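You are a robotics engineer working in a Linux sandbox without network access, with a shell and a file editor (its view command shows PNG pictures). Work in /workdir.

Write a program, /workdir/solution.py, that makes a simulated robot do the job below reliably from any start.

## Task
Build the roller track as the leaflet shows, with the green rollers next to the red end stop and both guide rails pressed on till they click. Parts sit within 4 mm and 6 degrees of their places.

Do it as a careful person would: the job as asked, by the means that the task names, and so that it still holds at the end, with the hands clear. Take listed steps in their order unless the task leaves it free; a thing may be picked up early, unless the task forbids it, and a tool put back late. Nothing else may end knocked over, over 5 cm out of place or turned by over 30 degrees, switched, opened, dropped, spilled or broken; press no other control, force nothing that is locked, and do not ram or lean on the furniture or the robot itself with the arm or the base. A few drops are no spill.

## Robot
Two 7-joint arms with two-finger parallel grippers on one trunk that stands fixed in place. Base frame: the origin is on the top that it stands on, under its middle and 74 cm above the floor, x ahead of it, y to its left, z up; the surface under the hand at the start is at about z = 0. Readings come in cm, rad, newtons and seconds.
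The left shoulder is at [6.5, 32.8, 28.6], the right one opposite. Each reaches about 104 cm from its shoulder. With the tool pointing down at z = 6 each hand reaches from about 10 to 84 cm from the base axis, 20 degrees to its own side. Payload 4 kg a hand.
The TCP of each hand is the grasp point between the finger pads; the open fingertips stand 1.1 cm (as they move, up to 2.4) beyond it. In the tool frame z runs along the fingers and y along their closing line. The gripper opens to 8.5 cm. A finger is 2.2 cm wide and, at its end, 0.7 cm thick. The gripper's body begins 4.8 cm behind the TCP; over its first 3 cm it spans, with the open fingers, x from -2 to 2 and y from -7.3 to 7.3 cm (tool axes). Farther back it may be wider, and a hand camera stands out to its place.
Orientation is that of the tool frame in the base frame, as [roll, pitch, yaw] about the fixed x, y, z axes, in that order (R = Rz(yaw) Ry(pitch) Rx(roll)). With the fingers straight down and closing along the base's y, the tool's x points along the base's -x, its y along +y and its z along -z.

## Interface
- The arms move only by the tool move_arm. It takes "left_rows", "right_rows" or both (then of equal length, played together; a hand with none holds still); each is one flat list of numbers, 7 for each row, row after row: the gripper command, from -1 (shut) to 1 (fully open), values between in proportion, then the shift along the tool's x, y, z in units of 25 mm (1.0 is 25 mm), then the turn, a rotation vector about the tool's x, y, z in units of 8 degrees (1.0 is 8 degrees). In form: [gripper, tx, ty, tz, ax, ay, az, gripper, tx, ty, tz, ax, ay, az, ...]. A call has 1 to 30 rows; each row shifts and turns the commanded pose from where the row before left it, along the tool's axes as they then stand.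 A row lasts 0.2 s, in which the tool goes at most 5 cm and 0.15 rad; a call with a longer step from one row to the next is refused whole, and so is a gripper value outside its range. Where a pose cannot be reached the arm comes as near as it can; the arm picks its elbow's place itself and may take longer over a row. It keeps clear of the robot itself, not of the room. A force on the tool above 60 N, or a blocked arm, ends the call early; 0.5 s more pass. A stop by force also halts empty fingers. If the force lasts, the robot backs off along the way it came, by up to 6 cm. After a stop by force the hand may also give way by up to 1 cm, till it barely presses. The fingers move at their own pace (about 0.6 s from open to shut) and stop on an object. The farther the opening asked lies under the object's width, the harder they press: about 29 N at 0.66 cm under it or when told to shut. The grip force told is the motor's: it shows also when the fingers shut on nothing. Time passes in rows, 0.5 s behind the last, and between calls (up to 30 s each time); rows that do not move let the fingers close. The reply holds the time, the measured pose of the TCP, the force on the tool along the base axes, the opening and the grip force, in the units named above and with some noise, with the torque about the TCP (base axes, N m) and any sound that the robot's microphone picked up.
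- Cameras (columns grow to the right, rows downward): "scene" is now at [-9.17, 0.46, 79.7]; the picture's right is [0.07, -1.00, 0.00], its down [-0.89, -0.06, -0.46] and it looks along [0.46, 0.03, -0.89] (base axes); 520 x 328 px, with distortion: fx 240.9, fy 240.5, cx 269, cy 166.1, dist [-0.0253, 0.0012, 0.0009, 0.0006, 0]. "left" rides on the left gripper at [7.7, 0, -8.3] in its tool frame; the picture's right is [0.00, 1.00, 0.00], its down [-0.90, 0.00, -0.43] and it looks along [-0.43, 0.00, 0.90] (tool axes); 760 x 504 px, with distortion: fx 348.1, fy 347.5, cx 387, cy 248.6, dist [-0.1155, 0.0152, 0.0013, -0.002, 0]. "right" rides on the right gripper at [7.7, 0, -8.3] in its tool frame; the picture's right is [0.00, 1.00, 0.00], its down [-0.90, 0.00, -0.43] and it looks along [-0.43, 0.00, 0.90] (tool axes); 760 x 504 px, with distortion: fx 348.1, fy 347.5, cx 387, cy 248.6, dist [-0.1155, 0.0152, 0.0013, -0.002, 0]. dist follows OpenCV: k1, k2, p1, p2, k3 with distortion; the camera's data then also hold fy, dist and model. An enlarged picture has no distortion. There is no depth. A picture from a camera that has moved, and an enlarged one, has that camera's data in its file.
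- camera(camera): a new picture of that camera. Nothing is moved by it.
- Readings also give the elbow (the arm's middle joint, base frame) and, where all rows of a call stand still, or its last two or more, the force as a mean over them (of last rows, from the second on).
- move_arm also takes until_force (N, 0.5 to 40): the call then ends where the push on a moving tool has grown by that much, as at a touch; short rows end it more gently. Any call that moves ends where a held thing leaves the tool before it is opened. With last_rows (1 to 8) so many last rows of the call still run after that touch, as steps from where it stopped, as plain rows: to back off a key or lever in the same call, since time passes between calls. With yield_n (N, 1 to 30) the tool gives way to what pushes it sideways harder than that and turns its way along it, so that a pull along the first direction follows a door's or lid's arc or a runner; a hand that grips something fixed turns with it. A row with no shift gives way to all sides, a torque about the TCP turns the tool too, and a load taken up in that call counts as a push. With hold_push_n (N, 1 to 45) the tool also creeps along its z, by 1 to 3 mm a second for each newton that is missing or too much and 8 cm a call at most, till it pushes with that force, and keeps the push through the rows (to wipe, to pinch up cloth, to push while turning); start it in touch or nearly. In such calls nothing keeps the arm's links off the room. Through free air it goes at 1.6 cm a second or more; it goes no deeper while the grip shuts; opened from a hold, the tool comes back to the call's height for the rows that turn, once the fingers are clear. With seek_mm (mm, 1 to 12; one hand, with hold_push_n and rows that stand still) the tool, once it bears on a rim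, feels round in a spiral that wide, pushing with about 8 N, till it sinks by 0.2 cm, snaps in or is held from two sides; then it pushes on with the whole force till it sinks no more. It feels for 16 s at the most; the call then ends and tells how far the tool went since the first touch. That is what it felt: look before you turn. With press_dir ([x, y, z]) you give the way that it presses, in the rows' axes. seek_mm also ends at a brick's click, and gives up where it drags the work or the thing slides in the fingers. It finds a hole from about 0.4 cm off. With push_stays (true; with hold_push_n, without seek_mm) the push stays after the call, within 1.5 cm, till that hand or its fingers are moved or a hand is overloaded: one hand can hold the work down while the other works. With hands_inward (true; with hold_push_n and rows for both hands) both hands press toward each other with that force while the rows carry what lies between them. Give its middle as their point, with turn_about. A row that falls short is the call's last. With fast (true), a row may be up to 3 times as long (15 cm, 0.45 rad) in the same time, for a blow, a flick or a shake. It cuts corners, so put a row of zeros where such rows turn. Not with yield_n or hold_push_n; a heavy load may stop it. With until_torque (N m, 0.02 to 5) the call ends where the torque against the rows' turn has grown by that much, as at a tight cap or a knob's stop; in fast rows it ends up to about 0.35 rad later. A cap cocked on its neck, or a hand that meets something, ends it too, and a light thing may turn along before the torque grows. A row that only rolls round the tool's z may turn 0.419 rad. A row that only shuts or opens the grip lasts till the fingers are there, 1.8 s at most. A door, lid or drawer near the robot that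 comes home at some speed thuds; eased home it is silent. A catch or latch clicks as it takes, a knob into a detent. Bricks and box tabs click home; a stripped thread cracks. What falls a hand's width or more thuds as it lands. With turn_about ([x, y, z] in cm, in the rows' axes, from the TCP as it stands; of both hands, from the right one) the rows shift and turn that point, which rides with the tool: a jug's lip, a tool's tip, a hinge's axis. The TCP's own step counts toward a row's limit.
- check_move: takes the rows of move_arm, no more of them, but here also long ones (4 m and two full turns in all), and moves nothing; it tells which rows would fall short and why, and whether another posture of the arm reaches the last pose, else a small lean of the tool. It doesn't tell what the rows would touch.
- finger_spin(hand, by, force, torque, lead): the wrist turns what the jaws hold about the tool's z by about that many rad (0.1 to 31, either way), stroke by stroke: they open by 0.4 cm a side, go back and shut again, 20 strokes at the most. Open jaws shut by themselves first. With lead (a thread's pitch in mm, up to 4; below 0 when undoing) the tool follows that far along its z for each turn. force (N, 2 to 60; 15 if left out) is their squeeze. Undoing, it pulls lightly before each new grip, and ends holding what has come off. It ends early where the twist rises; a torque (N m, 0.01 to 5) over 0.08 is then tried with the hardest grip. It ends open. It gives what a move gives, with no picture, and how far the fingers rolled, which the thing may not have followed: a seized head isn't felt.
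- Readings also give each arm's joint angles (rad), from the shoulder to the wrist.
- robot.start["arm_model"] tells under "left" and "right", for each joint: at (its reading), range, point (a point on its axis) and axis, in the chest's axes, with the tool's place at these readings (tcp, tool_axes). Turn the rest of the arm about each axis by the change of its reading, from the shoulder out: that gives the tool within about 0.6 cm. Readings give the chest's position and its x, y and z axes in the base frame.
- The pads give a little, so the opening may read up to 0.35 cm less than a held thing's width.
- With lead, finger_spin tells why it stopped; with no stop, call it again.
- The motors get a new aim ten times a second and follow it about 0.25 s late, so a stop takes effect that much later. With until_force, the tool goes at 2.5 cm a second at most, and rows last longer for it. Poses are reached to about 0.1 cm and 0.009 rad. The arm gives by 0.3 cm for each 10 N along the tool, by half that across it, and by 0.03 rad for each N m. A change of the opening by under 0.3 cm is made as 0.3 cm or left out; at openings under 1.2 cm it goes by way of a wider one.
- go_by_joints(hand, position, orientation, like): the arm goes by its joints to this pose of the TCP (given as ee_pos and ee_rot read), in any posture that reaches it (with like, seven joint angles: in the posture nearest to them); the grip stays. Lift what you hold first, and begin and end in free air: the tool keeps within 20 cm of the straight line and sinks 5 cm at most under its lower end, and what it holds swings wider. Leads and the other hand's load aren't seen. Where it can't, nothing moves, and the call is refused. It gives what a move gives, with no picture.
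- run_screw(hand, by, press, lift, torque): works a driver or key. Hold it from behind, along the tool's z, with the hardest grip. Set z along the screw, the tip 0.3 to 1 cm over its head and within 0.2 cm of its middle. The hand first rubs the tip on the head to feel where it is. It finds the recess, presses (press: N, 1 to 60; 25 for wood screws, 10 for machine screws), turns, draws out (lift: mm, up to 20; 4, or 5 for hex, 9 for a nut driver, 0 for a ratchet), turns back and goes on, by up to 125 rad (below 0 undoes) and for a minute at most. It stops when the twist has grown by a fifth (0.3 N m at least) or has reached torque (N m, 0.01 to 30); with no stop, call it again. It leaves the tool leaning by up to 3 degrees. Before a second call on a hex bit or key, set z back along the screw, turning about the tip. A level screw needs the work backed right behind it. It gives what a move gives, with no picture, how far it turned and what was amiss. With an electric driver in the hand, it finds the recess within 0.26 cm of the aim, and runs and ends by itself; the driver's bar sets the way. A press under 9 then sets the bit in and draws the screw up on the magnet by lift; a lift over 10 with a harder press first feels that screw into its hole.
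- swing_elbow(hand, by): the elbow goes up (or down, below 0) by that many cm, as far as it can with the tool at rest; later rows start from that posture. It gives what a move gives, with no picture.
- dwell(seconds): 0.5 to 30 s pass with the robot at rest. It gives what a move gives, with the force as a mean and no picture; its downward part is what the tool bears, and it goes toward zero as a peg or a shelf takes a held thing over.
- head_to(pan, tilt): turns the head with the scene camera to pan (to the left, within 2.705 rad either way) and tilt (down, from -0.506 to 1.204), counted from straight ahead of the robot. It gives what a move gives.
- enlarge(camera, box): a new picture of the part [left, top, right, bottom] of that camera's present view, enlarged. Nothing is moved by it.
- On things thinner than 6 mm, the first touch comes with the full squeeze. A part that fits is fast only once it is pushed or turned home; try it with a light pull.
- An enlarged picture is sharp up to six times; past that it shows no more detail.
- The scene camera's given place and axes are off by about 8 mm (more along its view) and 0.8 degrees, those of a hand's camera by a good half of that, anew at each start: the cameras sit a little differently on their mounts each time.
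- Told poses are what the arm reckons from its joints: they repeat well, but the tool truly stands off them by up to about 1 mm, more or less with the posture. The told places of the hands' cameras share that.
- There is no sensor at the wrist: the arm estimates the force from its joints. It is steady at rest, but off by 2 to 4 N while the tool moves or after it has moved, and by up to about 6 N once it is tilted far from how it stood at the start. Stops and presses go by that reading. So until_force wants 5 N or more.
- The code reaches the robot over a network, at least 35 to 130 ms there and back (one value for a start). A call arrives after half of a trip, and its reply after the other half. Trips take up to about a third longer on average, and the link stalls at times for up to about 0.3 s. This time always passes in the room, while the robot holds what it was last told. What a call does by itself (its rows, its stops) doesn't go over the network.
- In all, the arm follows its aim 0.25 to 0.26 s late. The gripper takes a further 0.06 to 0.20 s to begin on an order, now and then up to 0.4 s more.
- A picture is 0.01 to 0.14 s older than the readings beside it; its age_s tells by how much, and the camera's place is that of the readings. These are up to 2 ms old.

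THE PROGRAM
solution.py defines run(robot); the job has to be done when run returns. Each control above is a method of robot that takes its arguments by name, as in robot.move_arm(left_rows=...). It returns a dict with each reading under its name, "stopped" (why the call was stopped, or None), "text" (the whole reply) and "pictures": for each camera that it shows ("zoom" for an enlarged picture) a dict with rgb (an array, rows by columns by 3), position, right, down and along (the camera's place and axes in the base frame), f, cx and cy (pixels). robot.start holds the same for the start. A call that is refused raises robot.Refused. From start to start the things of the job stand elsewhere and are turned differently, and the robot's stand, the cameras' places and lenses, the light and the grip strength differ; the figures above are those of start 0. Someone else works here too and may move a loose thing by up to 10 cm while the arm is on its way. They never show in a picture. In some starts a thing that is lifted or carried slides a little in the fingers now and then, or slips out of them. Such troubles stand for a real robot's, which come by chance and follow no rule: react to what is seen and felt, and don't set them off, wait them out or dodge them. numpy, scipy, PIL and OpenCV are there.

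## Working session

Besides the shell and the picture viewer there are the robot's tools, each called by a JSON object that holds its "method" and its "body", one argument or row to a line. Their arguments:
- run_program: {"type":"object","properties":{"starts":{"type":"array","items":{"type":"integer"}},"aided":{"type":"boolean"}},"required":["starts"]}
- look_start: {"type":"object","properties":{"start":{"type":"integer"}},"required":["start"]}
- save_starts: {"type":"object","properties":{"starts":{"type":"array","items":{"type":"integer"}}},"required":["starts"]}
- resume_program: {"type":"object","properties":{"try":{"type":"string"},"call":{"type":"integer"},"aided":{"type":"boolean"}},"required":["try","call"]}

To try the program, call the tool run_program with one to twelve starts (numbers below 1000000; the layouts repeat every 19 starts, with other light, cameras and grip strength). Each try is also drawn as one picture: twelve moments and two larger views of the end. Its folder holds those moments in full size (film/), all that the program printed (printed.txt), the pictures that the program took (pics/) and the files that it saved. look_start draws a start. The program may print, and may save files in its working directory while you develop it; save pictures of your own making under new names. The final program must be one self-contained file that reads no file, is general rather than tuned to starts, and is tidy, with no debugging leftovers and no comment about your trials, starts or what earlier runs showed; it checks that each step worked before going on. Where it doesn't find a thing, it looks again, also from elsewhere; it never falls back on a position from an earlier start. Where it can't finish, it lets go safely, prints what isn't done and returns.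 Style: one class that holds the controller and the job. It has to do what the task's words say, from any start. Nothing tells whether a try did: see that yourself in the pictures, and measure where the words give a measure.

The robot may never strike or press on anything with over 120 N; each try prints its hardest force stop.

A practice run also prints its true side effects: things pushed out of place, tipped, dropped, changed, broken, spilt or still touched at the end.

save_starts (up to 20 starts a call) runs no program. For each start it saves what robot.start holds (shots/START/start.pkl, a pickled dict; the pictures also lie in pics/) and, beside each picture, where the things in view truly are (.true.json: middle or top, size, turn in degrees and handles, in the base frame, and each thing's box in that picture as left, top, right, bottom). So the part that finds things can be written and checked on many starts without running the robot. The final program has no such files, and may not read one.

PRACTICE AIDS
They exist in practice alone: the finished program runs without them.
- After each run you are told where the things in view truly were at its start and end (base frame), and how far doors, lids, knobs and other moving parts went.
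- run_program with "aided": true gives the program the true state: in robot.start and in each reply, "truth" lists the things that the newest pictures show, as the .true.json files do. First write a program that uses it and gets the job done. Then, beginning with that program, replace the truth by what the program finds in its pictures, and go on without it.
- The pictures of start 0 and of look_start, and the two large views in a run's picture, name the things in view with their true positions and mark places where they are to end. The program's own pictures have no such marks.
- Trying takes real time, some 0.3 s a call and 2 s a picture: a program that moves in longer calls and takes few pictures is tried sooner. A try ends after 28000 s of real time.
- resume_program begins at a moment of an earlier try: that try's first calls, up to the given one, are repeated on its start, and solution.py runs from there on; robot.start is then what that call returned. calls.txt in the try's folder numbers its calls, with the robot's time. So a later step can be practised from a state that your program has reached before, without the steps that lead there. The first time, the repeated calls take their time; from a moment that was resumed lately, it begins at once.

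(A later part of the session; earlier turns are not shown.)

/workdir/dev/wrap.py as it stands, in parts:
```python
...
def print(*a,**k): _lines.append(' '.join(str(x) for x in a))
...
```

View /workdir/dev/o.png

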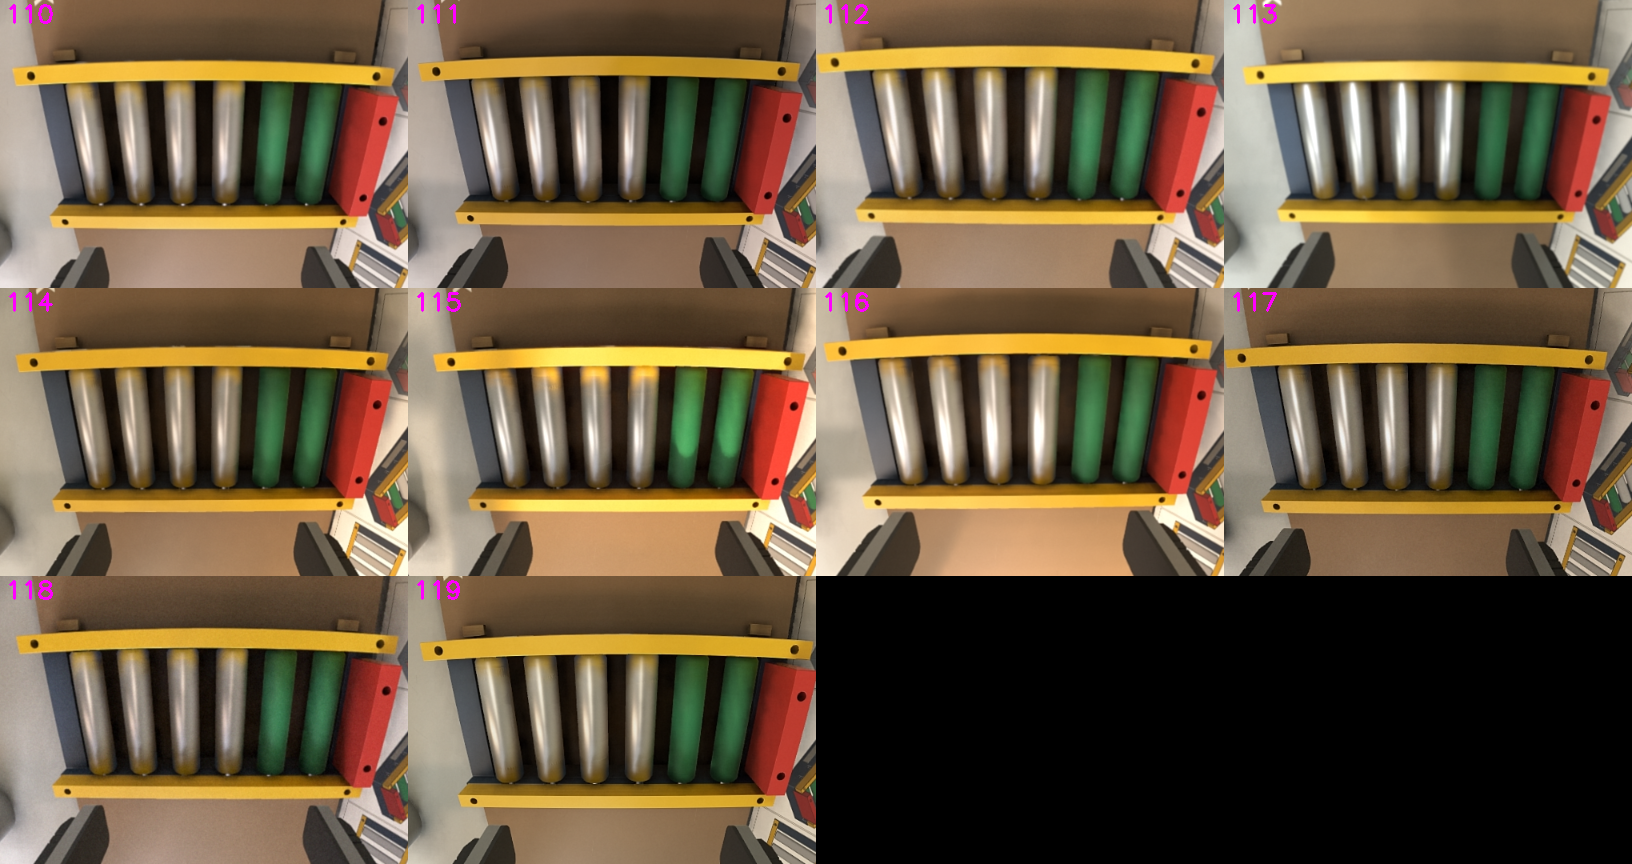

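{"method": "run_program", "body": {
  "starts": [2001,3517,4242,7777,10963,25014,48211,90125,131313,402817,655360,987001],
  "aided": false
}}

```text
start 2001: the program ran to its end; ended at 485 s after 286 calls; force stops 0; side effects: none; picture: runs/045_start2001/film.png
truly, at the start (base frame, cm): steel roller middle [32.5, 35.0, 2.6], turned 0.0 degrees; steel roller middle [44.5, 35.0, 2.6], turned 0.0 degrees; steel roller middle [32.5, -29.5, 2.6], turned 0.0 degrees; steel roller middle [44.5, -29.5, 2.6], turned 0.0 degrees; green brake roller middle [38.5, 32.4, 2.6], turned 3.0 degrees; green brake roller middle [38.5, -29.5, 2.6], turned 0.0 degrees; end stop middle [26.5, 35.0, 3.7], turned 0.0 degrees; guide rail middle [33.5, -14.5, 2.3], turned 0.0 degrees; guide rail middle [33.5, -18.9, 2.3], turned 0.0 degrees; bundle of card pads middle [60.6, 57.0, 1.4], turned -87.0 degrees; leaflet middle [59.9, 8.0, 13.3], turned -90.0 degrees; brown work board middle [32.5, 5.0, 0.9], turned -90.0 degrees; track frame middle [32.5, 15.0, 4.1], turned 0.0 degrees; orange t-shirt middle [60.1, -30.0, 4.0], its own corners (two of the hem, then the upper outer ends) [[55.7, -30.5, 0.6], [60.2, -30.8, 0.5], [65.4, -37.9, 0.5], [59.1, -19.0, 0.5]], the middle of its top edge [64.8, -28.6, 0.6], 19% lying open; white clothes tub middle [60.3, -29.3, 3.8], turned -92.0 degrees
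truly, at the end (base frame, cm): steel roller middle [34.6, 14.9, 4.6], turned 0.0 degrees; steel roller middle [30.2, 14.9, 4.6], turned 0.0 degrees; steel roller middle [25.8, 15.0, 4.6], turned 0.0 degrees; steel roller middle [21.4, 15.0, 4.6], turned 0.0 degrees; green brake roller middle [39.0, 14.9, 4.6], turned 0.0 degrees; green brake roller middle [43.5, 14.9, 4.6], turned 0.0 degrees; end stop middle [46.8, 15.0, 6.7], turned 0.0 degrees; guide rail middle [32.5, 21.8, 6.7], turned 0.0 degrees; guide rail middle [32.5, 8.0, 6.7], turned 0.0 degrees; orange t-shirt middle [60.1, -30.0, 4.0], its own corners (two of the hem, then the upper outer ends) [[55.7, -30.5, 0.6], [60.2, -30.8, 0.5], [65.4, -37.9, 0.5], [59.1, -19.0, 0.5]], the middle of its top edge [64.8, -28.6, 0.6], 19% lying open; bundle of card pads middle [60.6, 57.0, 1.4], turned -87.0 degrees; white clothes tub middle [60.3, -29.3, 3.8], turned -92.0 degrees; track frame middle [32.5, 14.9, 4.1], turned 0.0 degrees; leaflet middle [59.9, 8.0, 13.3], turned -90.0 degrees
The roller track is built.

start 3517: the program ran to its end; ended at 469 s after 310 calls; force stops 0; side effects: none; picture: runs/045_start3517/film.png
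truly, at the start (base frame, cm): steel roller middle [32.5, 30.0, 2.6], turned 0.0 degrees; steel roller middle [44.5, 30.0, 2.6], turned 0.0 degrees; steel roller middle [32.5, -34.5, 2.6], turned 0.0 degrees; steel roller middle [44.5, -34.5, 2.6], turned 0.0 degrees; green brake roller middle [38.5, 30.0, 2.6], turned 0.0 degrees; green brake roller middle [38.5, -34.5, 2.6], turned 0.0 degrees; end stop middle [26.5, 30.0, 3.7], turned 0.0 degrees; guide rail middle [33.5, -19.5, 2.3], turned 0.0 degrees; guide rail middle [33.5, -23.9, 2.3], turned 0.0 degrees; leaflet middle [59.9, 3.0, 13.3], turned -90.0 degrees; brown work board middle [32.5, 0.0, 0.9], turned -90.0 degrees; track frame middle [32.5, 10.0, 4.1], turned 0.0 degrees; bundle of card pads middle [60.6, 52.0, 1.4], turned -87.0 degrees; orange t-shirt middle [60.1, -40.0, 4.0], its own corners (two of the hem, then the upper outer ends) [[55.6, -40.6, 0.6], [60.2, -40.7, 0.5], [65.5, -47.8, 0.5], [58.8, -29.0, 0.5]], the middle of its top edge [64.7, -38.5, 0.6], 19% lying open; white clothes tub middle [60.2, -39.3, 3.8], turned -90.0 degrees
truly, at the end (base frame, cm): steel roller middle [34.7, 10.0, 4.6], turned 0.0 degrees; steel roller middle [30.2, 9.9, 4.6], turned 0.0 degrees; steel roller middle [25.8, 9.9, 4.6], turned 0.0 degrees; steel roller middle [21.4, 9.9, 4.6], turned 0.0 degrees; green brake roller middle [39.0, 9.9, 4.6], turned 0.0 degrees; green brake roller middle [43.4, 9.9, 4.6], turned 0.0 degrees; end stop middle [46.7, 10.0, 6.7], turned 0.0 degrees; guide rail middle [32.5, 16.8, 6.7], turned 0.0 degrees; guide rail middle [32.5, 3.0, 6.7], turned 0.0 degrees; orange t-shirt middle [60.1, -40.0, 4.0], its own corners (two of the hem, then the upper outer ends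) [[55.6, -40.6, 0.6], [60.2, -40.7, 0.5], [65.5, -47.8, 0.5], [58.8, -29.0, 0.5]], the middle of its top edge [64.7, -38.5, 0.6], 19% lying open; white clothes tub middle [60.2, -39.3, 3.8], turned -90.0 degrees; bundle of card pads middle [60.6, 52.0, 1.4], turned -87.0 degrees; track frame middle [32.5, 9.9, 4.1], turned 0.0 degrees
The roller track is built.

start 4242: the program ran to its end; ended at 507 s after 302 calls; force stops 0; side effects: none; picture: runs/045_start4242/film.png
truly, at the start (base frame, cm): steel roller middle [32.5, 35.0, 2.6], turned 0.0 degrees; steel roller middle [44.5, 35.0, 2.6], turned 0.0 degrees; steel roller middle [32.5, -29.5, 2.6], turned 0.0 degrees; steel roller middle [44.5, -29.5, 2.6], turned 0.0 degrees; green brake roller middle [38.5, 35.0, 2.6], turned 0.0 degrees; green brake roller middle [38.5, -29.5, 2.6], turned 0.0 degrees; end stop middle [26.5, 35.0, 3.7], turned 0.0 degrees; guide rail middle [33.5, -14.5, 2.3], turned 0.0 degrees; guide rail middle [33.5, -18.9, 2.3], turned 0.0 degrees; bundle of card pads middle [60.6, 57.0, 1.4], turned -87.0 degrees; brown work board middle [32.5, 5.0, 0.9], turned -90.0 degrees; track frame middle [32.5, 15.0, 4.1], turned 0.0 degrees; leaflet middle [59.9, 8.0, 13.3], turned -90.0 degrees
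truly, at the end (base frame, cm): steel roller middle [34.6, 15.0, 4.6], turned 0.0 degrees; steel roller middle [30.3, 14.9, 4.6], turned 0.0 degrees; steel roller middle [25.9, 15.0, 4.6], turned 0.0 degrees; steel roller middle [21.4, 15.0, 4.6], turned 0.0 degrees; green brake roller middle [39.0, 14.8, 4.6], turned 0.0 degrees; green brake roller middle [43.4, 14.9, 4.6], turned 0.0 degrees; end stop middle [46.7, 14.9, 6.7], turned 0.0 degrees; guide rail middle [32.5, 21.8, 6.7], turned 0.0 degrees; guide rail middle [32.5, 8.0, 6.7], turned 0.0 degrees; orange t-shirt middle [60.1, -34.2, 4.0], its own corners (two of the hem, then the upper outer ends) [[55.7, -34.9, 0.6], [60.2, -35.0, 0.5], [65.7, -41.9, 0.5], [58.6, -23.2, 0.5]], the middle of its top edge [64.7, -32.6, 0.6], 19% lying open; white clothes tub middle [60.3, -33.5, 3.8], turned -89.0 degrees; bundle of card pads middle [60.6, 57.0, 1.4], turned -87.0 degrees; track frame middle [32.5, 14.9, 4.1], turned 0.0 degrees; leaflet middle [59.9, 8.0, 13.3], turned -90.0 degrees
Setback: the right hand was stopped: stopped in row 3 (right hand): the held thing left the tool; the commanded pose is now the measured one
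Setback: the guide rail is not in the fingers
The roller track is built.

start 7777: the program ran to its end; ended at 738 s after 403 calls; force stops 0; side effects: none; picture: runs/045_start7777/film.png
truly, at the start (base frame, cm): steel roller middle [32.5, 35.0, 2.6], turned 0.0 degrees; steel roller middle [44.5, 35.0, 2.6], turned 0.0 degrees; steel roller middle [32.5, -29.5, 2.6], turned 0.0 degrees; steel roller middle [44.5, -29.5, 2.6], turned 0.0 degrees; green brake roller middle [38.5, 32.4, 2.6], turned 3.0 degrees; green brake roller middle [38.5, -29.5, 2.6], turned 0.0 degrees; end stop middle [26.5, 35.0, 3.7], turned 0.0 degrees; guide rail middle [33.5, -14.5, 2.3], turned 0.0 degrees; guide rail middle [33.5, -18.9, 2.3], turned 0.0 degrees; brown work board middle [32.5, 5.0, 0.9], turned -90.0 degrees; track frame middle [32.5, 15.0, 4.1], turned 0.0 degrees; leaflet middle [59.9, 8.0, 13.3], turned -90.0 degrees
truly, at the end (base frame, cm): steel roller middle [34.6, 14.9, 4.6], turned 0.0 degrees; steel roller middle [30.3, 14.9, 4.6], turned 0.0 degrees; steel roller middle [25.9, 15.0, 4.6], turned 0.0 degrees; steel roller middle [21.5, 14.9, 4.6], turned 0.0 degrees; green brake roller middle [39.0, 14.8, 4.6], turned 0.0 degrees; green brake roller middle [43.5, 14.9, 4.6], turned 0.0 degrees; end stop middle [46.7, 15.0, 6.7], turned -180.0 degrees; guide rail middle [32.5, 21.8, 6.7], turned 0.0 degrees; guide rail middle [32.5, 8.0, 6.7], turned 0.0 degrees; orange t-shirt middle [60.1, -30.0, 4.0], its own corners (two of the hem, then the upper outer ends) [[55.7, -30.5, 0.6], [60.2, -30.8, 0.5], [65.4, -37.9, 0.5], [59.1, -19.0, 0.5]], the middle of its top edge [64.8, -28.6, 0.6], 19% lying open; bundle of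 card pads middle [60.6, 57.0, 1.4], turned -87.0 degrees; white clothes tub middle [60.3, -29.3, 3.8], turned -92.0 degrees; track frame middle [32.5, 14.9, 4.1], turned 0.0 degrees; leaflet middle [59.9, 8.0, 13.3], turned -90.0 degrees
Setback: the right hand was stopped: stopped in row 2 (right hand): the held thing left the tool; the commanded pose is now the measured one
Setback: the end stop is not in the fingers
Setback: the left hand was stopped: stopped (left hand): the held thing left the tool; the commanded pose is now the measured one
Setback: the end stop is not in the fingers
Setback: the end stop is not where it was
Setback: the right hand was stopped: stopped in row 3 (right hand): the held thing left the tool; the commanded pose is now the measured one
Setback: the guide rail is not in the fingers
The roller track is built.

start 10963: the program ran to its end; ended at 496 s after 299 calls; force stops 0; side effects: none; picture: runs/045_start10963/film.png
truly, at the start (base frame, cm): steel roller middle [32.5, 35.0, 2.6], turned 0.0 degrees; steel roller middle [44.5, 35.0, 2.6], turned 0.0 degrees; steel roller middle [32.5, -29.5, 2.6], turned 0.0 degrees; steel roller middle [44.5, -29.5, 2.6], turned 0.0 degrees; green brake roller middle [38.5, 35.0, 2.6], turned 0.0 degrees; green brake roller middle [38.5, -29.5, 2.6], turned 0.0 degrees; end stop middle [26.5, 35.0, 3.7], turned 0.0 degrees; guide rail middle [33.5, -14.5, 2.3], turned 0.0 degrees; guide rail middle [33.5, -18.9, 2.3], turned 0.0 degrees; brown work board middle [32.5, 5.0, 0.9], turned -90.0 degrees; leaflet middle [59.9, 8.0, 13.3], turned -90.0 degrees; track frame middle [32.5, 15.0, 4.1], turned 0.0 degrees; bundle of card pads middle [60.6, 57.0, 1.4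], turned -87.0 degrees
truly, at the end (base frame, cm): steel roller middle [34.7, 14.9, 4.6], turned 0.0 degrees; steel roller middle [30.3, 15.0, 4.6], turned 0.0 degrees; steel roller middle [25.8, 15.0, 4.6], turned 0.0 degrees; steel roller middle [21.4, 15.0, 4.6], turned 0.0 degrees; green brake roller middle [39.1, 14.9, 4.6], turned 0.0 degrees; green brake roller middle [43.5, 14.9, 4.6], turned 0.0 degrees; end stop middle [46.7, 14.9, 6.7], turned -1.0 degrees; guide rail middle [32.5, 21.8, 6.7], turned 0.0 degrees; guide rail middle [32.5, 8.0, 6.7], turned 0.0 degrees; orange t-shirt middle [60.2, -33.3, 4.0], its own corners (two of the hem, then the upper outer ends) [[55.8, -34.0, 0.6], [60.3, -34.0, 0.5], [65.8, -40.9, 0.5], [58.6, -22.3, 0.5]], the middle of its top edge [64.8, -31.6, 0.6], 19% lying open; white clothes tub middle [60.3, -32.5, 3.8], turned -89.0 degrees; bundle of card pads middle [60.6, 57.0, 1.4], turned -87.0 degrees; track frame middle [32.5, 14.9, 4.1], turned 0.0 degrees; leaflet middle [59.9, 8.0, 13.3], turned -90.0 degrees
Setback: the right hand was stopped: stopped in row 3 (right hand): the held thing left the tool; the commanded pose is now the measured one
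Setback: the guide rail is not in the fingers
The roller track is built.

start 25014: the program ran to its end; ended at 530 s after 326 calls; force stops 0; side effects: none; picture: runs/045_start25014/film.png
truly, at the start (base frame, cm): steel roller middle [32.5, 35.0, 2.6], turned 0.0 degrees; steel roller middle [44.5, 35.0, 2.6], turned 0.0 degrees; steel roller middle [32.5, -29.5, 2.6], turned 0.0 degrees; steel roller middle [44.5, -29.5, 2.6], turned 0.0 degrees; green brake roller middle [38.5, 35.0, 2.6], turned 0.0 degrees; green brake roller middle [38.5, -29.5, 2.6], turned 0.0 degrees; end stop middle [26.5, 35.0, 3.7], turned 0.0 degrees; guide rail middle [33.5, -14.5, 2.3], turned 0.0 degrees; guide rail middle [33.5, -18.9, 2.3], turned 0.0 degrees; brown work board middle [32.5, 5.0, 0.9], turned -90.0 degrees; track frame middle [32.5, 15.0, 4.1], turned 0.0 degrees; leaflet middle [59.9, 8.0, 13.3], turned -90.0 degrees; bundle of card pads middle [60.6, 57.0, 1.4], turned -87.0 degrees
truly, at the end (base frame, cm): steel roller middle [34.7, 15.0, 4.6], turned 0.0 degrees; steel roller middle [30.3, 15.0, 4.6], turned 0.0 degrees; steel roller middle [25.9, 15.0, 4.6], turned 0.0 degrees; steel roller middle [21.5, 14.9, 4.6], turned 0.0 degrees; green brake roller middle [39.1, 15.0, 4.6], turned 0.0 degrees; green brake roller middle [43.5, 15.0, 4.6], turned 0.0 degrees; end stop middle [46.8, 15.1, 6.7], turned 0.0 degrees; guide rail middle [32.5, 21.9, 6.7], turned 0.0 degrees; guide rail middle [32.5, 8.1, 6.7], turned 0.0 degrees; orange t-shirt middle [59.7, -34.7, 4.0], its own corners (two of the hem, then the upper outer ends) [[55.3, -35.4, 0.6], [59.8, -35.5, 0.5], [65.2, -42.5, 0.5], [58.4, -23.7, 0.5]], the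 middle of its top edge [64.4, -33.2, 0.6], 19% lying open; white clothes tub middle [59.9, -34.0, 3.8], turned -90.0 degrees; bundle of card pads middle [60.6, 57.0, 1.4], turned -87.0 degrees; track frame middle [32.5, 15.0, 4.1], turned 0.0 degrees; leaflet middle [59.9, 8.0, 13.3], turned -90.0 degrees
The roller track is built.

start 48211: the program ran to its end; ended at 600 s after 358 calls; force stops 0; side effects: none; picture: runs/045_start48211/film.png
truly, at the start (base frame, cm): steel roller middle [32.5, 30.0, 2.6], turned 0.0 degrees; steel roller middle [44.5, 30.0, 2.6], turned 0.0 degrees; steel roller middle [32.5, -34.5, 2.6], turned 0.0 degrees; steel roller middle [44.5, -34.5, 2.6], turned 0.0 degrees; green brake roller middle [38.5, 30.0, 2.6], turned 0.0 degrees; green brake roller middle [38.5, -34.5, 2.6], turned 0.0 degrees; end stop middle [26.5, 30.0, 3.7], turned 0.0 degrees; guide rail middle [33.5, -19.5, 2.3], turned 0.0 degrees; guide rail middle [33.5, -23.9, 2.3], turned 0.0 degrees; bundle of card pads middle [60.6, 52.0, 1.4], turned -87.0 degrees; brown work board middle [32.5, 0.0, 0.9], turned -90.0 degrees; track frame middle [32.5, 10.0, 4.1], turned 0.0 degrees; leaflet middle [59.9, 3.0, 13.3], turned -90.0 degrees
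truly, at the end (base frame, cm): steel roller middle [34.6, 10.0, 4.6], turned 0.0 degrees; steel roller middle [25.8, 10.0, 4.6], turned 0.0 degrees; steel roller middle [30.3, 10.0, 4.6], turned 0.0 degrees; steel roller middle [21.4, 10.0, 4.6], turned 0.0 degrees; green brake roller middle [39.0, 9.9, 4.6], turned 0.0 degrees; green brake roller middle [43.5, 9.9, 4.6], turned 0.0 degrees; end stop middle [46.7, 9.9, 6.7], turned -1.0 degrees; guide rail middle [32.5, 16.8, 6.7], turned 0.0 degrees; guide rail middle [32.5, 3.0, 6.7], turned 0.0 degrees; orange t-shirt middle [59.7, -39.8, 4.0], its own corners (two of the hem, then the upper outer ends) [[55.3, -40.4, 0.6], [59.8, -40.5, 0.5], [65.2, -47.5, 0.5], [58.4, -28.7, 0.5]], the middle of its top edge [64.4, -38.2, 0.6], 19% lying open; white clothes tub middle [59.9, -39.0, 3.8], turned -90.0 degrees; bundle of card pads middle [60.6, 52.0, 1.4], turned -87.0 degrees; track frame middle [32.5, 9.9, 4.1], turned 0.0 degrees
Setback: the left hand was stopped: stopped (left hand): the held thing left the tool; the commanded pose is now the measured one
Setback: the steel roller is not in the fingers
Setback: the steel roller is not in the fingers
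Setback: the guide rail is not where it was
The roller track is built.

start 90125: the program ran to its end; ended at 516 s after 324 calls; force stops 0; side effects: none; picture: runs/045_start90125/film.png
truly, at the start (base frame, cm): steel roller middle [32.5, 30.0, 2.6], turned 0.0 degrees; steel roller middle [44.5, 30.0, 2.6], turned 0.0 degrees; steel roller middle [32.5, -34.5, 2.6], turned 0.0 degrees; steel roller middle [44.5, -34.5, 2.6], turned 0.0 degrees; green brake roller middle [38.5, 30.0, 2.6], turned 0.0 degrees; green brake roller middle [38.5, -34.5, 2.6], turned 0.0 degrees; end stop middle [26.5, 30.0, 3.7], turned 0.0 degrees; guide rail middle [33.5, -19.5, 2.3], turned 0.0 degrees; guide rail middle [33.5, -23.9, 2.3], turned 0.0 degrees; leaflet middle [59.9, 3.0, 13.3], turned -90.0 degrees; brown work board middle [32.5, 0.0, 0.9], turned -90.0 degrees; bundle of card pads middle [60.6, 52.0, 1.4], turned -87.0 degrees; track frame middle [32.5, 10.0, 4.1], turned 0.0 degrees; orange t-shirt middle [59.7, -39.8, 4.0], its own corners (two of the hem, then the upper outer ends) [[55.3, -40.4, 0.6], [59.8, -40.5, 0.5], [65.2, -47.5, 0.5], [58.4, -28.7, 0.5]], the middle of its top edge [64.4, -38.2, 0.6], 19% lying open; white clothes tub middle [59.9, -39.0, 3.8], turned -90.0 degrees
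truly, at the end (base frame, cm): steel roller middle [34.6, 10.0, 4.6], turned 0.0 degrees; steel roller middle [25.8, 9.9, 4.6], turned 0.0 degrees; steel roller middle [30.3, 10.0, 4.6], turned 0.0 degrees; steel roller middle [21.4, 10.0, 4.6], turned 0.0 degrees; green brake roller middle [43.4, 10.0, 4.6], turned 0.0 degrees; green brake roller middle [39.1, 10.0, 4.6], turned 0.0 degrees; end stop middle [46.8, 10.1, 6.7], turned 0.0 degrees; guide rail middle [32.4, 16.9, 6.7], turned 0.0 degrees; guide rail middle [32.5, 3.1, 6.7], turned 0.0 degrees; orange t-shirt middle [59.7, -39.8, 4.0], its own corners (two of the hem, then the upper outer ends) [[55.3, -40.4, 0.6], [59.8, -40.5, 0.5], [65.2, -47.5, 0.5], [58.4, -28.7, 0.5]], the middle of its top edge [64.4, -38.2, 0.6], 19% lying open; white clothes tub middle [59.9, -39.0, 3.8], turned -90.0 degrees; bundle of card pads middle [60.6, 52.0, 1.4], turned -87.0 degrees; track frame middle [32.5, 10.0, 4.1], turned 0.0 degrees
The roller track is built.

start 131313: the program ran to its end; ended at 510 s after 312 calls; force stops 0; side effects: none; picture: runs/045_start131313/film.png
truly, at the start (base frame, cm): steel roller middle [32.5, 35.0, 2.6], turned 0.0 degrees; steel roller middle [44.5, 35.0, 2.6], turned 0.0 degrees; steel roller middle [32.5, -29.5, 2.6], turned 0.0 degrees; steel roller middle [44.5, -29.5, 2.6], turned 0.0 degrees; green brake roller middle [38.5, 35.0, 2.6], turned 0.0 degrees; green brake roller middle [38.5, -29.5, 2.6], turned 0.0 degrees; end stop middle [26.5, 35.0, 3.7], turned 0.0 degrees; guide rail middle [33.5, -14.5, 2.3], turned 0.0 degrees; guide rail middle [33.5, -18.9, 2.3], turned 0.0 degrees; brown work board middle [32.5, 5.0, 0.9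], turned -90.0 degrees; leaflet middle [60.1, 7.4, 13.3], turned -90.0 degrees; track frame middle [32.5, 15.0, 4.1], turned 0.0 degrees; bundle of card pads middle [60.6, 57.0, 1.4], turned -87.0 degrees
truly, at the end (base frame, cm): steel roller middle [34.6, 15.0, 4.6], turned 0.0 degrees; steel roller middle [30.3, 14.9, 4.6], turned 0.0 degrees; steel roller middle [25.9, 15.0, 4.6], turned 0.0 degrees; steel roller middle [21.5, 14.9, 4.6], turned 0.0 degrees; green brake roller middle [39.1, 14.9, 4.6], turned 0.0 degrees; green brake roller middle [43.4, 14.9, 4.6], turned 0.0 degrees; end stop middle [46.7, 15.0, 6.7], turned 0.0 degrees; guide rail middle [32.5, 21.9, 6.7], turned 0.0 degrees; guide rail middle [32.5, 8.1, 6.7], turned 0.0 degrees; orange t-shirt middle [59.7, -34.7, 4.0], its own corners (two of the hem, then the upper outer ends) [[55.3, -35.4, 0.6], [59.8, -35.5, 0.5], [65.2, -42.5, 0.5], [58.4, -23.7, 0.5]], the middle of its top edge [64.4, -33.2, 0.6], 19% lying open; white clothes tub middle [59.9, -34.0, 3.8], turned -90.0 degrees; bundle of card pads middle [60.6, 57.0, 1.4], turned -87.0 degrees; track frame middle [32.5, 15.0, 4.1], turned 0.0 degrees; leaflet middle [60.1, 7.4, 13.3], turned -90.0 degrees
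Setback: the right hand was stopped: stopped (right hand): the held thing left the tool; the commanded pose is now the measured one
Setback: the steel roller is not in the fingers
The roller track is built.

start 402817: the program ran to its end; ended at 527 s after 319 calls; force stops 0; side effects: none; picture: runs/045_start402817/film.png
truly, at the start (base frame, cm): steel roller middle [32.5, 35.0, 2.6], turned 0.0 degrees; steel roller middle [44.5, 35.0, 2.6], turned 0.0 degrees; steel roller middle [32.5, -29.5, 2.6], turned 0.0 degrees; steel roller middle [44.5, -29.5, 2.6], turned 0.0 degrees; green brake roller middle [38.5, 35.0, 2.6], turned 0.0 degrees; green brake roller middle [38.5, -29.5, 2.6], turned 0.0 degrees; end stop middle [26.5, 35.0, 3.7], turned 0.0 degrees; guide rail middle [33.5, -14.5, 2.3], turned 0.0 degrees; guide rail middle [33.5, -18.9, 2.3], turned 0.0 degrees; brown work board middle [32.5, 5.0, 0.9], turned -90.0 degrees; track frame middle [32.5, 15.0, 4.1], turned 0.0 degrees; leaflet middle [59.9, 8.0, 13.3], turned -90.0 degrees; bundle of card pads middle [60.6, 57.0, 1.4], turned -87.0 degrees
truly, at the end (base frame, cm): steel roller middle [34.7, 15.0, 4.6], turned 0.0 degrees; steel roller middle [30.2, 14.9, 4.6], turned 0.0 degrees; steel roller middle [25.9, 15.0, 4.6], turned 0.0 degrees; steel roller middle [21.5, 14.9, 4.6], turned 0.0 degrees; green brake roller middle [39.1, 15.0, 4.6], turned 0.0 degrees; green brake roller middle [43.4, 15.0, 4.6], turned 0.0 degrees; end stop middle [46.7, 15.0, 6.7], turned 0.0 degrees; guide rail middle [32.5, 21.8, 6.7], turned 0.0 degrees; guide rail middle [32.5, 8.0, 6.7], turned 0.0 degrees; orange t-shirt middle [59.7, -34.8, 4.0], its own corners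 (two of the hem, then the upper outer ends) [[55.3, -35.4, 0.6], [59.8, -35.5, 0.5], [65.2, -42.5, 0.5], [58.4, -23.7, 0.5]], the middle of its top edge [64.4, -33.2, 0.6], 19% lying open; white clothes tub middle [59.9, -34.0, 3.8], turned -90.0 degrees; bundle of card pads middle [60.6, 57.0, 1.4], turned -87.0 degrees; track frame middle [32.5, 14.9, 4.1], turned 0.0 degrees; leaflet middle [59.9, 8.0, 13.3], turned -90.0 degrees
Setback: the right hand was stopped: stopped (right hand): the held thing left the tool; the commanded pose is now the measured one
Setback: the end stop is not in the fingers
The roller track is built.

start 655360: the program ran to its end; ended at 462 s after 292 calls; force stops 0; side effects: none; picture: runs/045_start655360/film.png
truly, at the start (base frame, cm): steel roller middle [32.5, 35.0, 2.6], turned 0.0 degrees; steel roller middle [44.5, 35.0, 2.6], turned 0.0 degrees; steel roller middle [32.5, -29.5, 2.6], turned 0.0 degrees; steel roller middle [44.5, -29.5, 2.6], turned 0.0 degrees; green brake roller middle [38.5, 35.0, 2.6], turned 0.0 degrees; green brake roller middle [38.5, -29.5, 2.6], turned 0.0 degrees; end stop middle [26.5, 35.0, 3.7], turned 0.0 degrees; guide rail middle [33.5, -14.5, 2.3], turned 0.0 degrees; guide rail middle [33.5, -18.9, 2.3], turned 0.0 degrees; brown work board middle [32.5, 5.0, 0.9], turned -90.0 degrees; track frame middle [32.5, 15.0, 4.1], turned 0.0 degrees; leaflet middle [59.9, 8.0, 13.3], turned -90.0 degrees; bundle of card pads middle [60.6, 57.0, 1.4], turned -87.0 degrees
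truly, at the end (base frame, cm): steel roller middle [34.7, 14.9, 4.6], turned 0.0 degrees; steel roller middle [30.2, 14.9, 4.6], turned 0.0 degrees; steel roller middle [25.9, 14.9, 4.6], turned 0.0 degrees; steel roller middle [21.5, 15.0, 4.6], turned 0.0 degrees; green brake roller middle [39.0, 14.9, 4.6], turned 0.0 degrees; green brake roller middle [43.5, 14.9, 4.6], turned 0.0 degrees; end stop middle [46.8, 15.0, 6.7], turned 0.0 degrees; guide rail middle [32.5, 21.8, 6.7], turned 0.0 degrees; guide rail middle [32.5, 8.0, 6.7], turned 0.0 degrees; orange t-shirt middle [59.7, -34.8, 4.0], its own corners (two of the hem, then the upper outer ends) [[55.3, -35.4, 0.6], [59.8, -35.5, 0.5], [65.2, -42.5, 0.5], [58.4, -23.7, 0.5]], the middle of its top edge [64.4, -33.2, 0.6], 19% lying open; white clothes tub middle [59.9, -34.0, 3.8], turned -90.0 degrees; bundle of card pads middle [60.6, 57.0, 1.4], turned -87.0 degrees; track frame middle [32.5, 14.9, 4.1], turned 0.0 degrees; leaflet middle [59.9, 8.0, 13.3], turned -90.0 degrees
The roller track is built.

start 987001: the program ran to its end; ended at 488 s after 304 calls; force stops 0; side effects: none; picture: runs/045_start987001/film.png
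truly, at the start (base frame, cm): steel roller middle [32.5, 30.0, 2.6], turned 0.0 degrees; steel roller middle [44.5, 30.0, 2.6], turned 0.0 degrees; steel roller middle [32.5, -34.5, 2.6], turned 0.0 degrees; steel roller middle [44.5, -34.5, 2.6], turned 0.0 degrees; green brake roller middle [38.5, 30.0, 2.6], turned 0.0 degrees; green brake roller middle [38.5, -34.5, 2.6], turned 0.0 degrees; end stop middle [26.5, 30.0, 3.7], turned 0.0 degrees; guide rail middle [33.5, -19.5, 2.3], turned 0.0 degrees; guide rail middle [33.5, -23.9, 2.3], turned 0.0 degrees; leaflet middle [59.9, 3.0, 13.3], turned -90.0 degrees; brown work board middle [32.5, 0.0, 0.9], turned -90.0 degrees; track frame middle [32.5, 10.0, 4.1], turned 0.0 degrees; orange t-shirt middle [59.7, -39.8, 4.0], its own corners (two of the hem, then the upper outer ends) [[55.3, -40.4, 0.6], [59.8, -40.5, 0.5], [65.2, -47.5, 0.5], [58.4, -28.7, 0.5]], the middle of its top edge [64.4, -38.2, 0.6], 19% lying open; white clothes tub middle [59.9, -39.0, 3.8], turned -90.0 degrees
truly, at the end (base frame, cm): steel roller middle [34.6, 9.9, 4.6], turned 0.0 degrees; steel roller middle [30.2, 9.8, 4.6], turned 0.0 degrees; steel roller middle [25.8, 9.9, 4.6], turned 0.0 degrees; steel roller middle [21.4, 10.0, 4.6], turned 0.0 degrees; green brake roller middle [39.0, 9.9, 4.6], turned 0.0 degrees; green brake roller middle [43.5, 9.9, 4.6], turned 0.0 degrees; end stop middle [46.8, 9.9, 6.7], turned 0.0 degrees; guide rail middle [32.5, 16.8, 6.7], turned 0.0 degrees; guide rail middle [32.5, 3.0, 6.7], turned 0.0 degrees; orange t-shirt middle [59.7, -39.8, 4.0], its own corners (two of the hem, then the upper outer ends) [[55.3, -40.4, 0.6], [59.8, -40.5, 0.5], [65.2, -47.5, 0.5], [58.4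, -28.7, 0.5]], the middle of its top edge [64.4, -38.2, 0.6], 19% lying open; white clothes tub middle [59.9, -39.0, 3.8], turned -90.0 degrees; bundle of card pads middle [60.6, 52.0, 1.4], turned -87.0 degrees; track frame middle [32.5, 9.9, 4.1], turned 0.0 degrees
The roller track is built.
```

```bash
cd /workdir; ls runs/045_start7777/pics | grep -c true; ls runs/045_start7777/film; tail -8 runs/045_start7777/calls.txt; for d in runs/044_* runs/045_*; do echo "$(basename $d) lost=$(grep -c 'is not in the fingers' $d/printed.txt) notthere=$(grep -c 'not where it was' $d/printed.txt) unclear=$(grep -c 'not clear how' $d/printed.txt) $(tail -1 $d/printed.txt)"; done; python3 - <<'EOF'
import glob,cv2,numpy as np
ims=[]
for d in sorted(glob.glob('runs/045_*')):
    f=sorted(glob.glob(d+'/pics/*.png'))[-1]
    im=cv2.imread(f)[20:380,130:640]
    im=cv2.resize(im,(408,288)); cv2.putText(im,d.split('start')[1],(5,22),0,0.8,(255,0,255),2); ims.append(im)
cv2.imwrite('dev/o.png',np.vstack([np.hstack(ims[i:i+4]) for i in (0,4,8)]))
EOF
```

```text
0
00_0s.png
01_19s.png
02_49s.png
03_89s.png
04_131s.png
05_166s.png
06_209s.png
07_261s.png
08_324s.png
09_485s.png
10_603s.png
11_738s.png
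396 721.3 s move_arm
397 726.8 s go_by_joints
398 728.2 s move_arm
399 728.3 s camera
400 732.3 s go_by_joints
401 734.0 s go_by_joints
402 736.1 s go_by_joints
403 738.1 s go_by_joints
044_start110 lost=0 notthere=0 unclear=0 The roller track is built.
044_start111 lost=0 notthere=0 unclear=0 The roller track is built.
044_start112 lost=2 notthere=0 unclear=0 The roller track is built.
044_start113 lost=1 notthere=1 unclear=0 The roller track is built.
044_start114 lost=0 notthere=0 unclear=0 The roller track is built.
044_start115 lost=0 notthere=0 unclear=0 The roller track is built.
044_start116 lost=2 notthere=1 unclear=1 The roller track is built.
044_start117 lost=0 notthere=0 unclear=0 The roller track is built.
044_start118 lost=0 notthere=0 unclear=0 The roller track is built.
044_start119 lost=0 notthere=0 unclear=0 The roller track is built.
045_start10963 lost=1 notthere=0 unclear=0 The roller track is built.
045_start131313 lost=1 notthere=0 unclear=0 The roller track is built.
045_start2001 lost=0 notthere=0 unclear=0 The roller track is built.
045_start25014 lost=0 notthere=0 unclear=0 The roller track is built.
045_start3517 lost=0 notthere=0 unclear=0 The roller track is built.
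045_start402817 lost=1 notthere=0 unclear=0 The roller track is built.
045_start4242 lost=1 notthere=0 unclear=0 The roller track is built.
045_start48211 lost=2 notthere=1 unclear=0 The roller track is built.
045_start655360 lost=0 notthere=0 unclear=0 The roller track is built.
045_start7777 lost=3 notthere=1 unclear=0 The roller track is built.
045_start90125 lost=0 notthere=0 unclear=0 The roller track is built.
045_start987001 lost=0 notthere=0 unclear=0 The roller track is built.
```

View /workdir/dev/o.png

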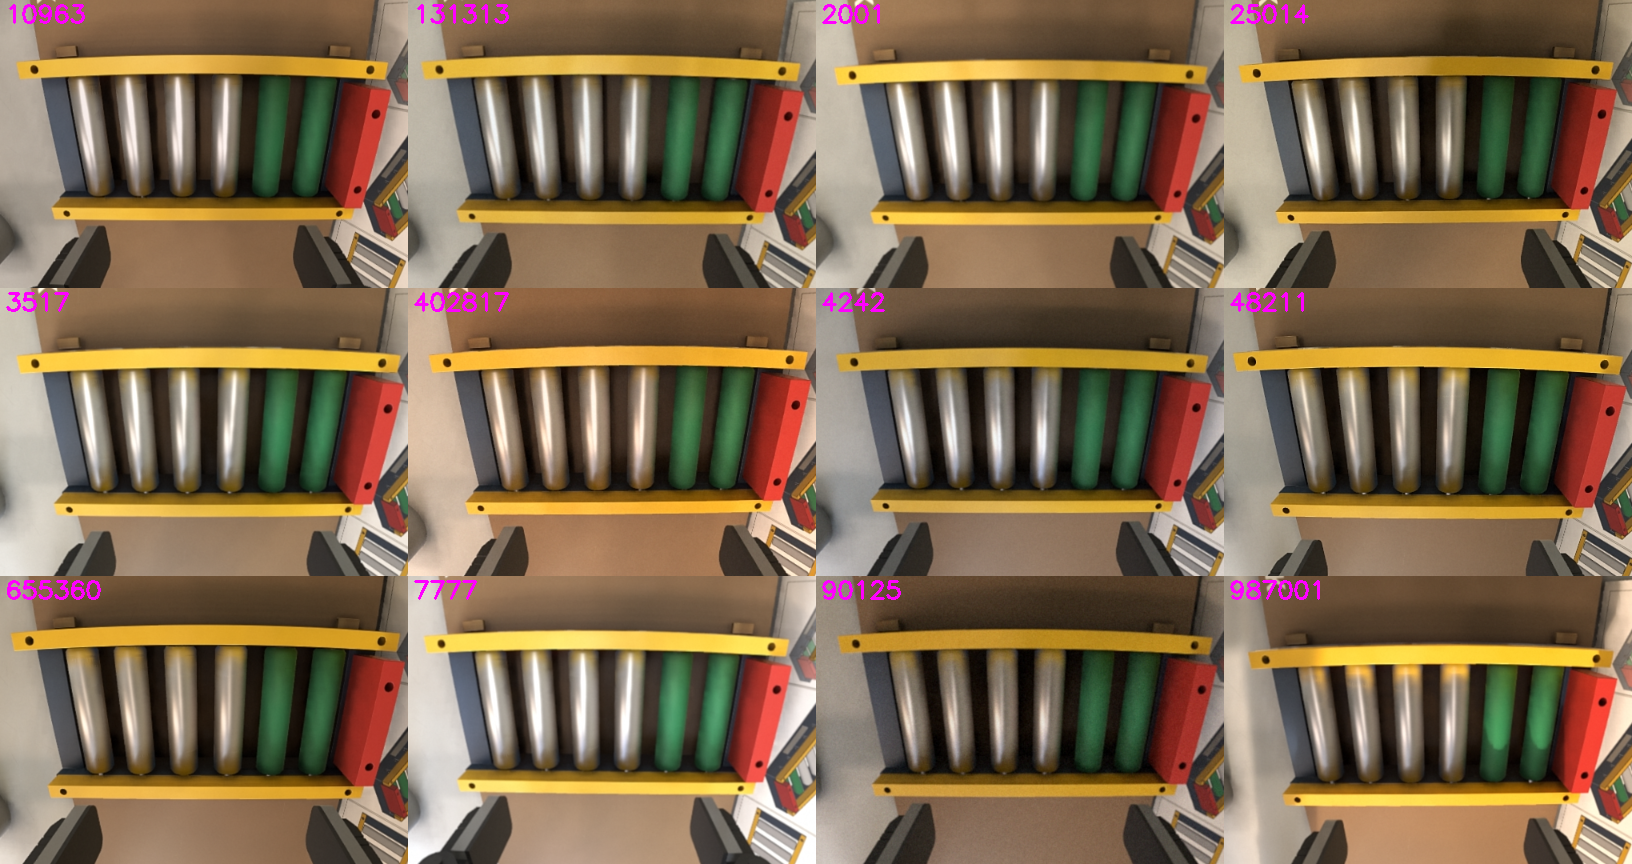

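```bash
cd /workdir; cat > solution.py <<'EOF'
def run(robot):
    for t in robot.camera(camera='right').get('truth') or []:
        if 'stop' in t['name'] or 'rail' in t['name']:
            print({k: t.get(k) for k in ('name', 'centre', 'yaw', 'tilt', 'foot_top_z')})
EOF
```

```text
(no output)
```

{"method": "resume_program", "body": {
  "try": "045_start7777",
  "call": 398,
  "aided": true
}}

```text
start 7777: the program ran to its end; ended at 728 s after 1 calls; force stops 0; side effects: none; picture: runs/046_start7777/film.png
truly, at the start (base frame, cm): steel roller middle [32.5, 35.0, 2.6], turned 0.0 degrees; steel roller middle [44.5, 35.0, 2.6], turned 0.0 degrees; steel roller middle [32.5, -29.5, 2.6], turned 0.0 degrees; steel roller middle [44.5, -29.5, 2.6], turned 0.0 degrees; green brake roller middle [38.5, 32.4, 2.6], turned 3.0 degrees; green brake roller middle [38.5, -29.5, 2.6], turned 0.0 degrees; end stop middle [26.5, 35.0, 3.7], turned 0.0 degrees; guide rail middle [33.5, -14.5, 2.3], turned 0.0 degrees; guide rail middle [33.5, -18.9, 2.3], turned 0.0 degrees; brown work board middle [32.5, 5.0, 0.9], turned -90.0 degrees; track frame middle [32.5, 15.0, 4.1], turned 0.0 degrees; leaflet middle [59.9, 8.0, 13.3], turned -90.0 degrees
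truly, at the end (base frame, cm): steel roller middle [34.6, 14.9, 4.6], turned 0.0 degrees; steel roller middle [30.3, 14.9, 4.6], turned 0.0 degrees; steel roller middle [25.9, 15.0, 4.6], turned 0.0 degrees; steel roller middle [21.5, 14.9, 4.6], turned 0.0 degrees; green brake roller middle [39.0, 14.8, 4.6], turned 0.0 degrees; green brake roller middle [43.5, 14.9, 4.6], turned 0.0 degrees; end stop middle [46.7, 15.0, 6.7], turned -180.0 degrees; guide rail middle [32.5, 21.8, 6.7], turned 0.0 degrees; guide rail middle [32.5, 8.0, 6.7], turned 0.0 degrees; track frame middle [32.5, 14.9, 4.1], turned 0.0 degrees; brown work board middle [32.5, 5.0, 0.9], turned -90.0 degrees; leaflet middle [59.9, 8.0, 13.3], turned -90.0 degrees; bundle of card pads middle [60.6, 57.0, 1.4], turned -87.0 degrees
{'name': 'end stop', 'centre': [46.7, 15.0, 6.7], 'yaw': -180.0, 'tilt': 0, 'foot_top_z': [4.2, 9.2]}
{'name': 'guide rail', 'centre': [32.5, 21.8, 6.7], 'yaw': 0.0, 'tilt': 0, 'foot_top_z': [5.6, 7.8]}
{'name': 'guide rail', 'centre': [32.5, 8.0, 6.7], 'yaw': 0.0, 'tilt': 0, 'foot_top_z': [5.6, 7.8]}
```

```bash
cd /workdir; cp dev/core.py solution.py; cmp solution.py runs/045_start7777/solution.py && cmp solution.py runs/044_start110/solution.py && echo "restored, identical to the tested program"
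```

```text
restored, identical to the tested program
```

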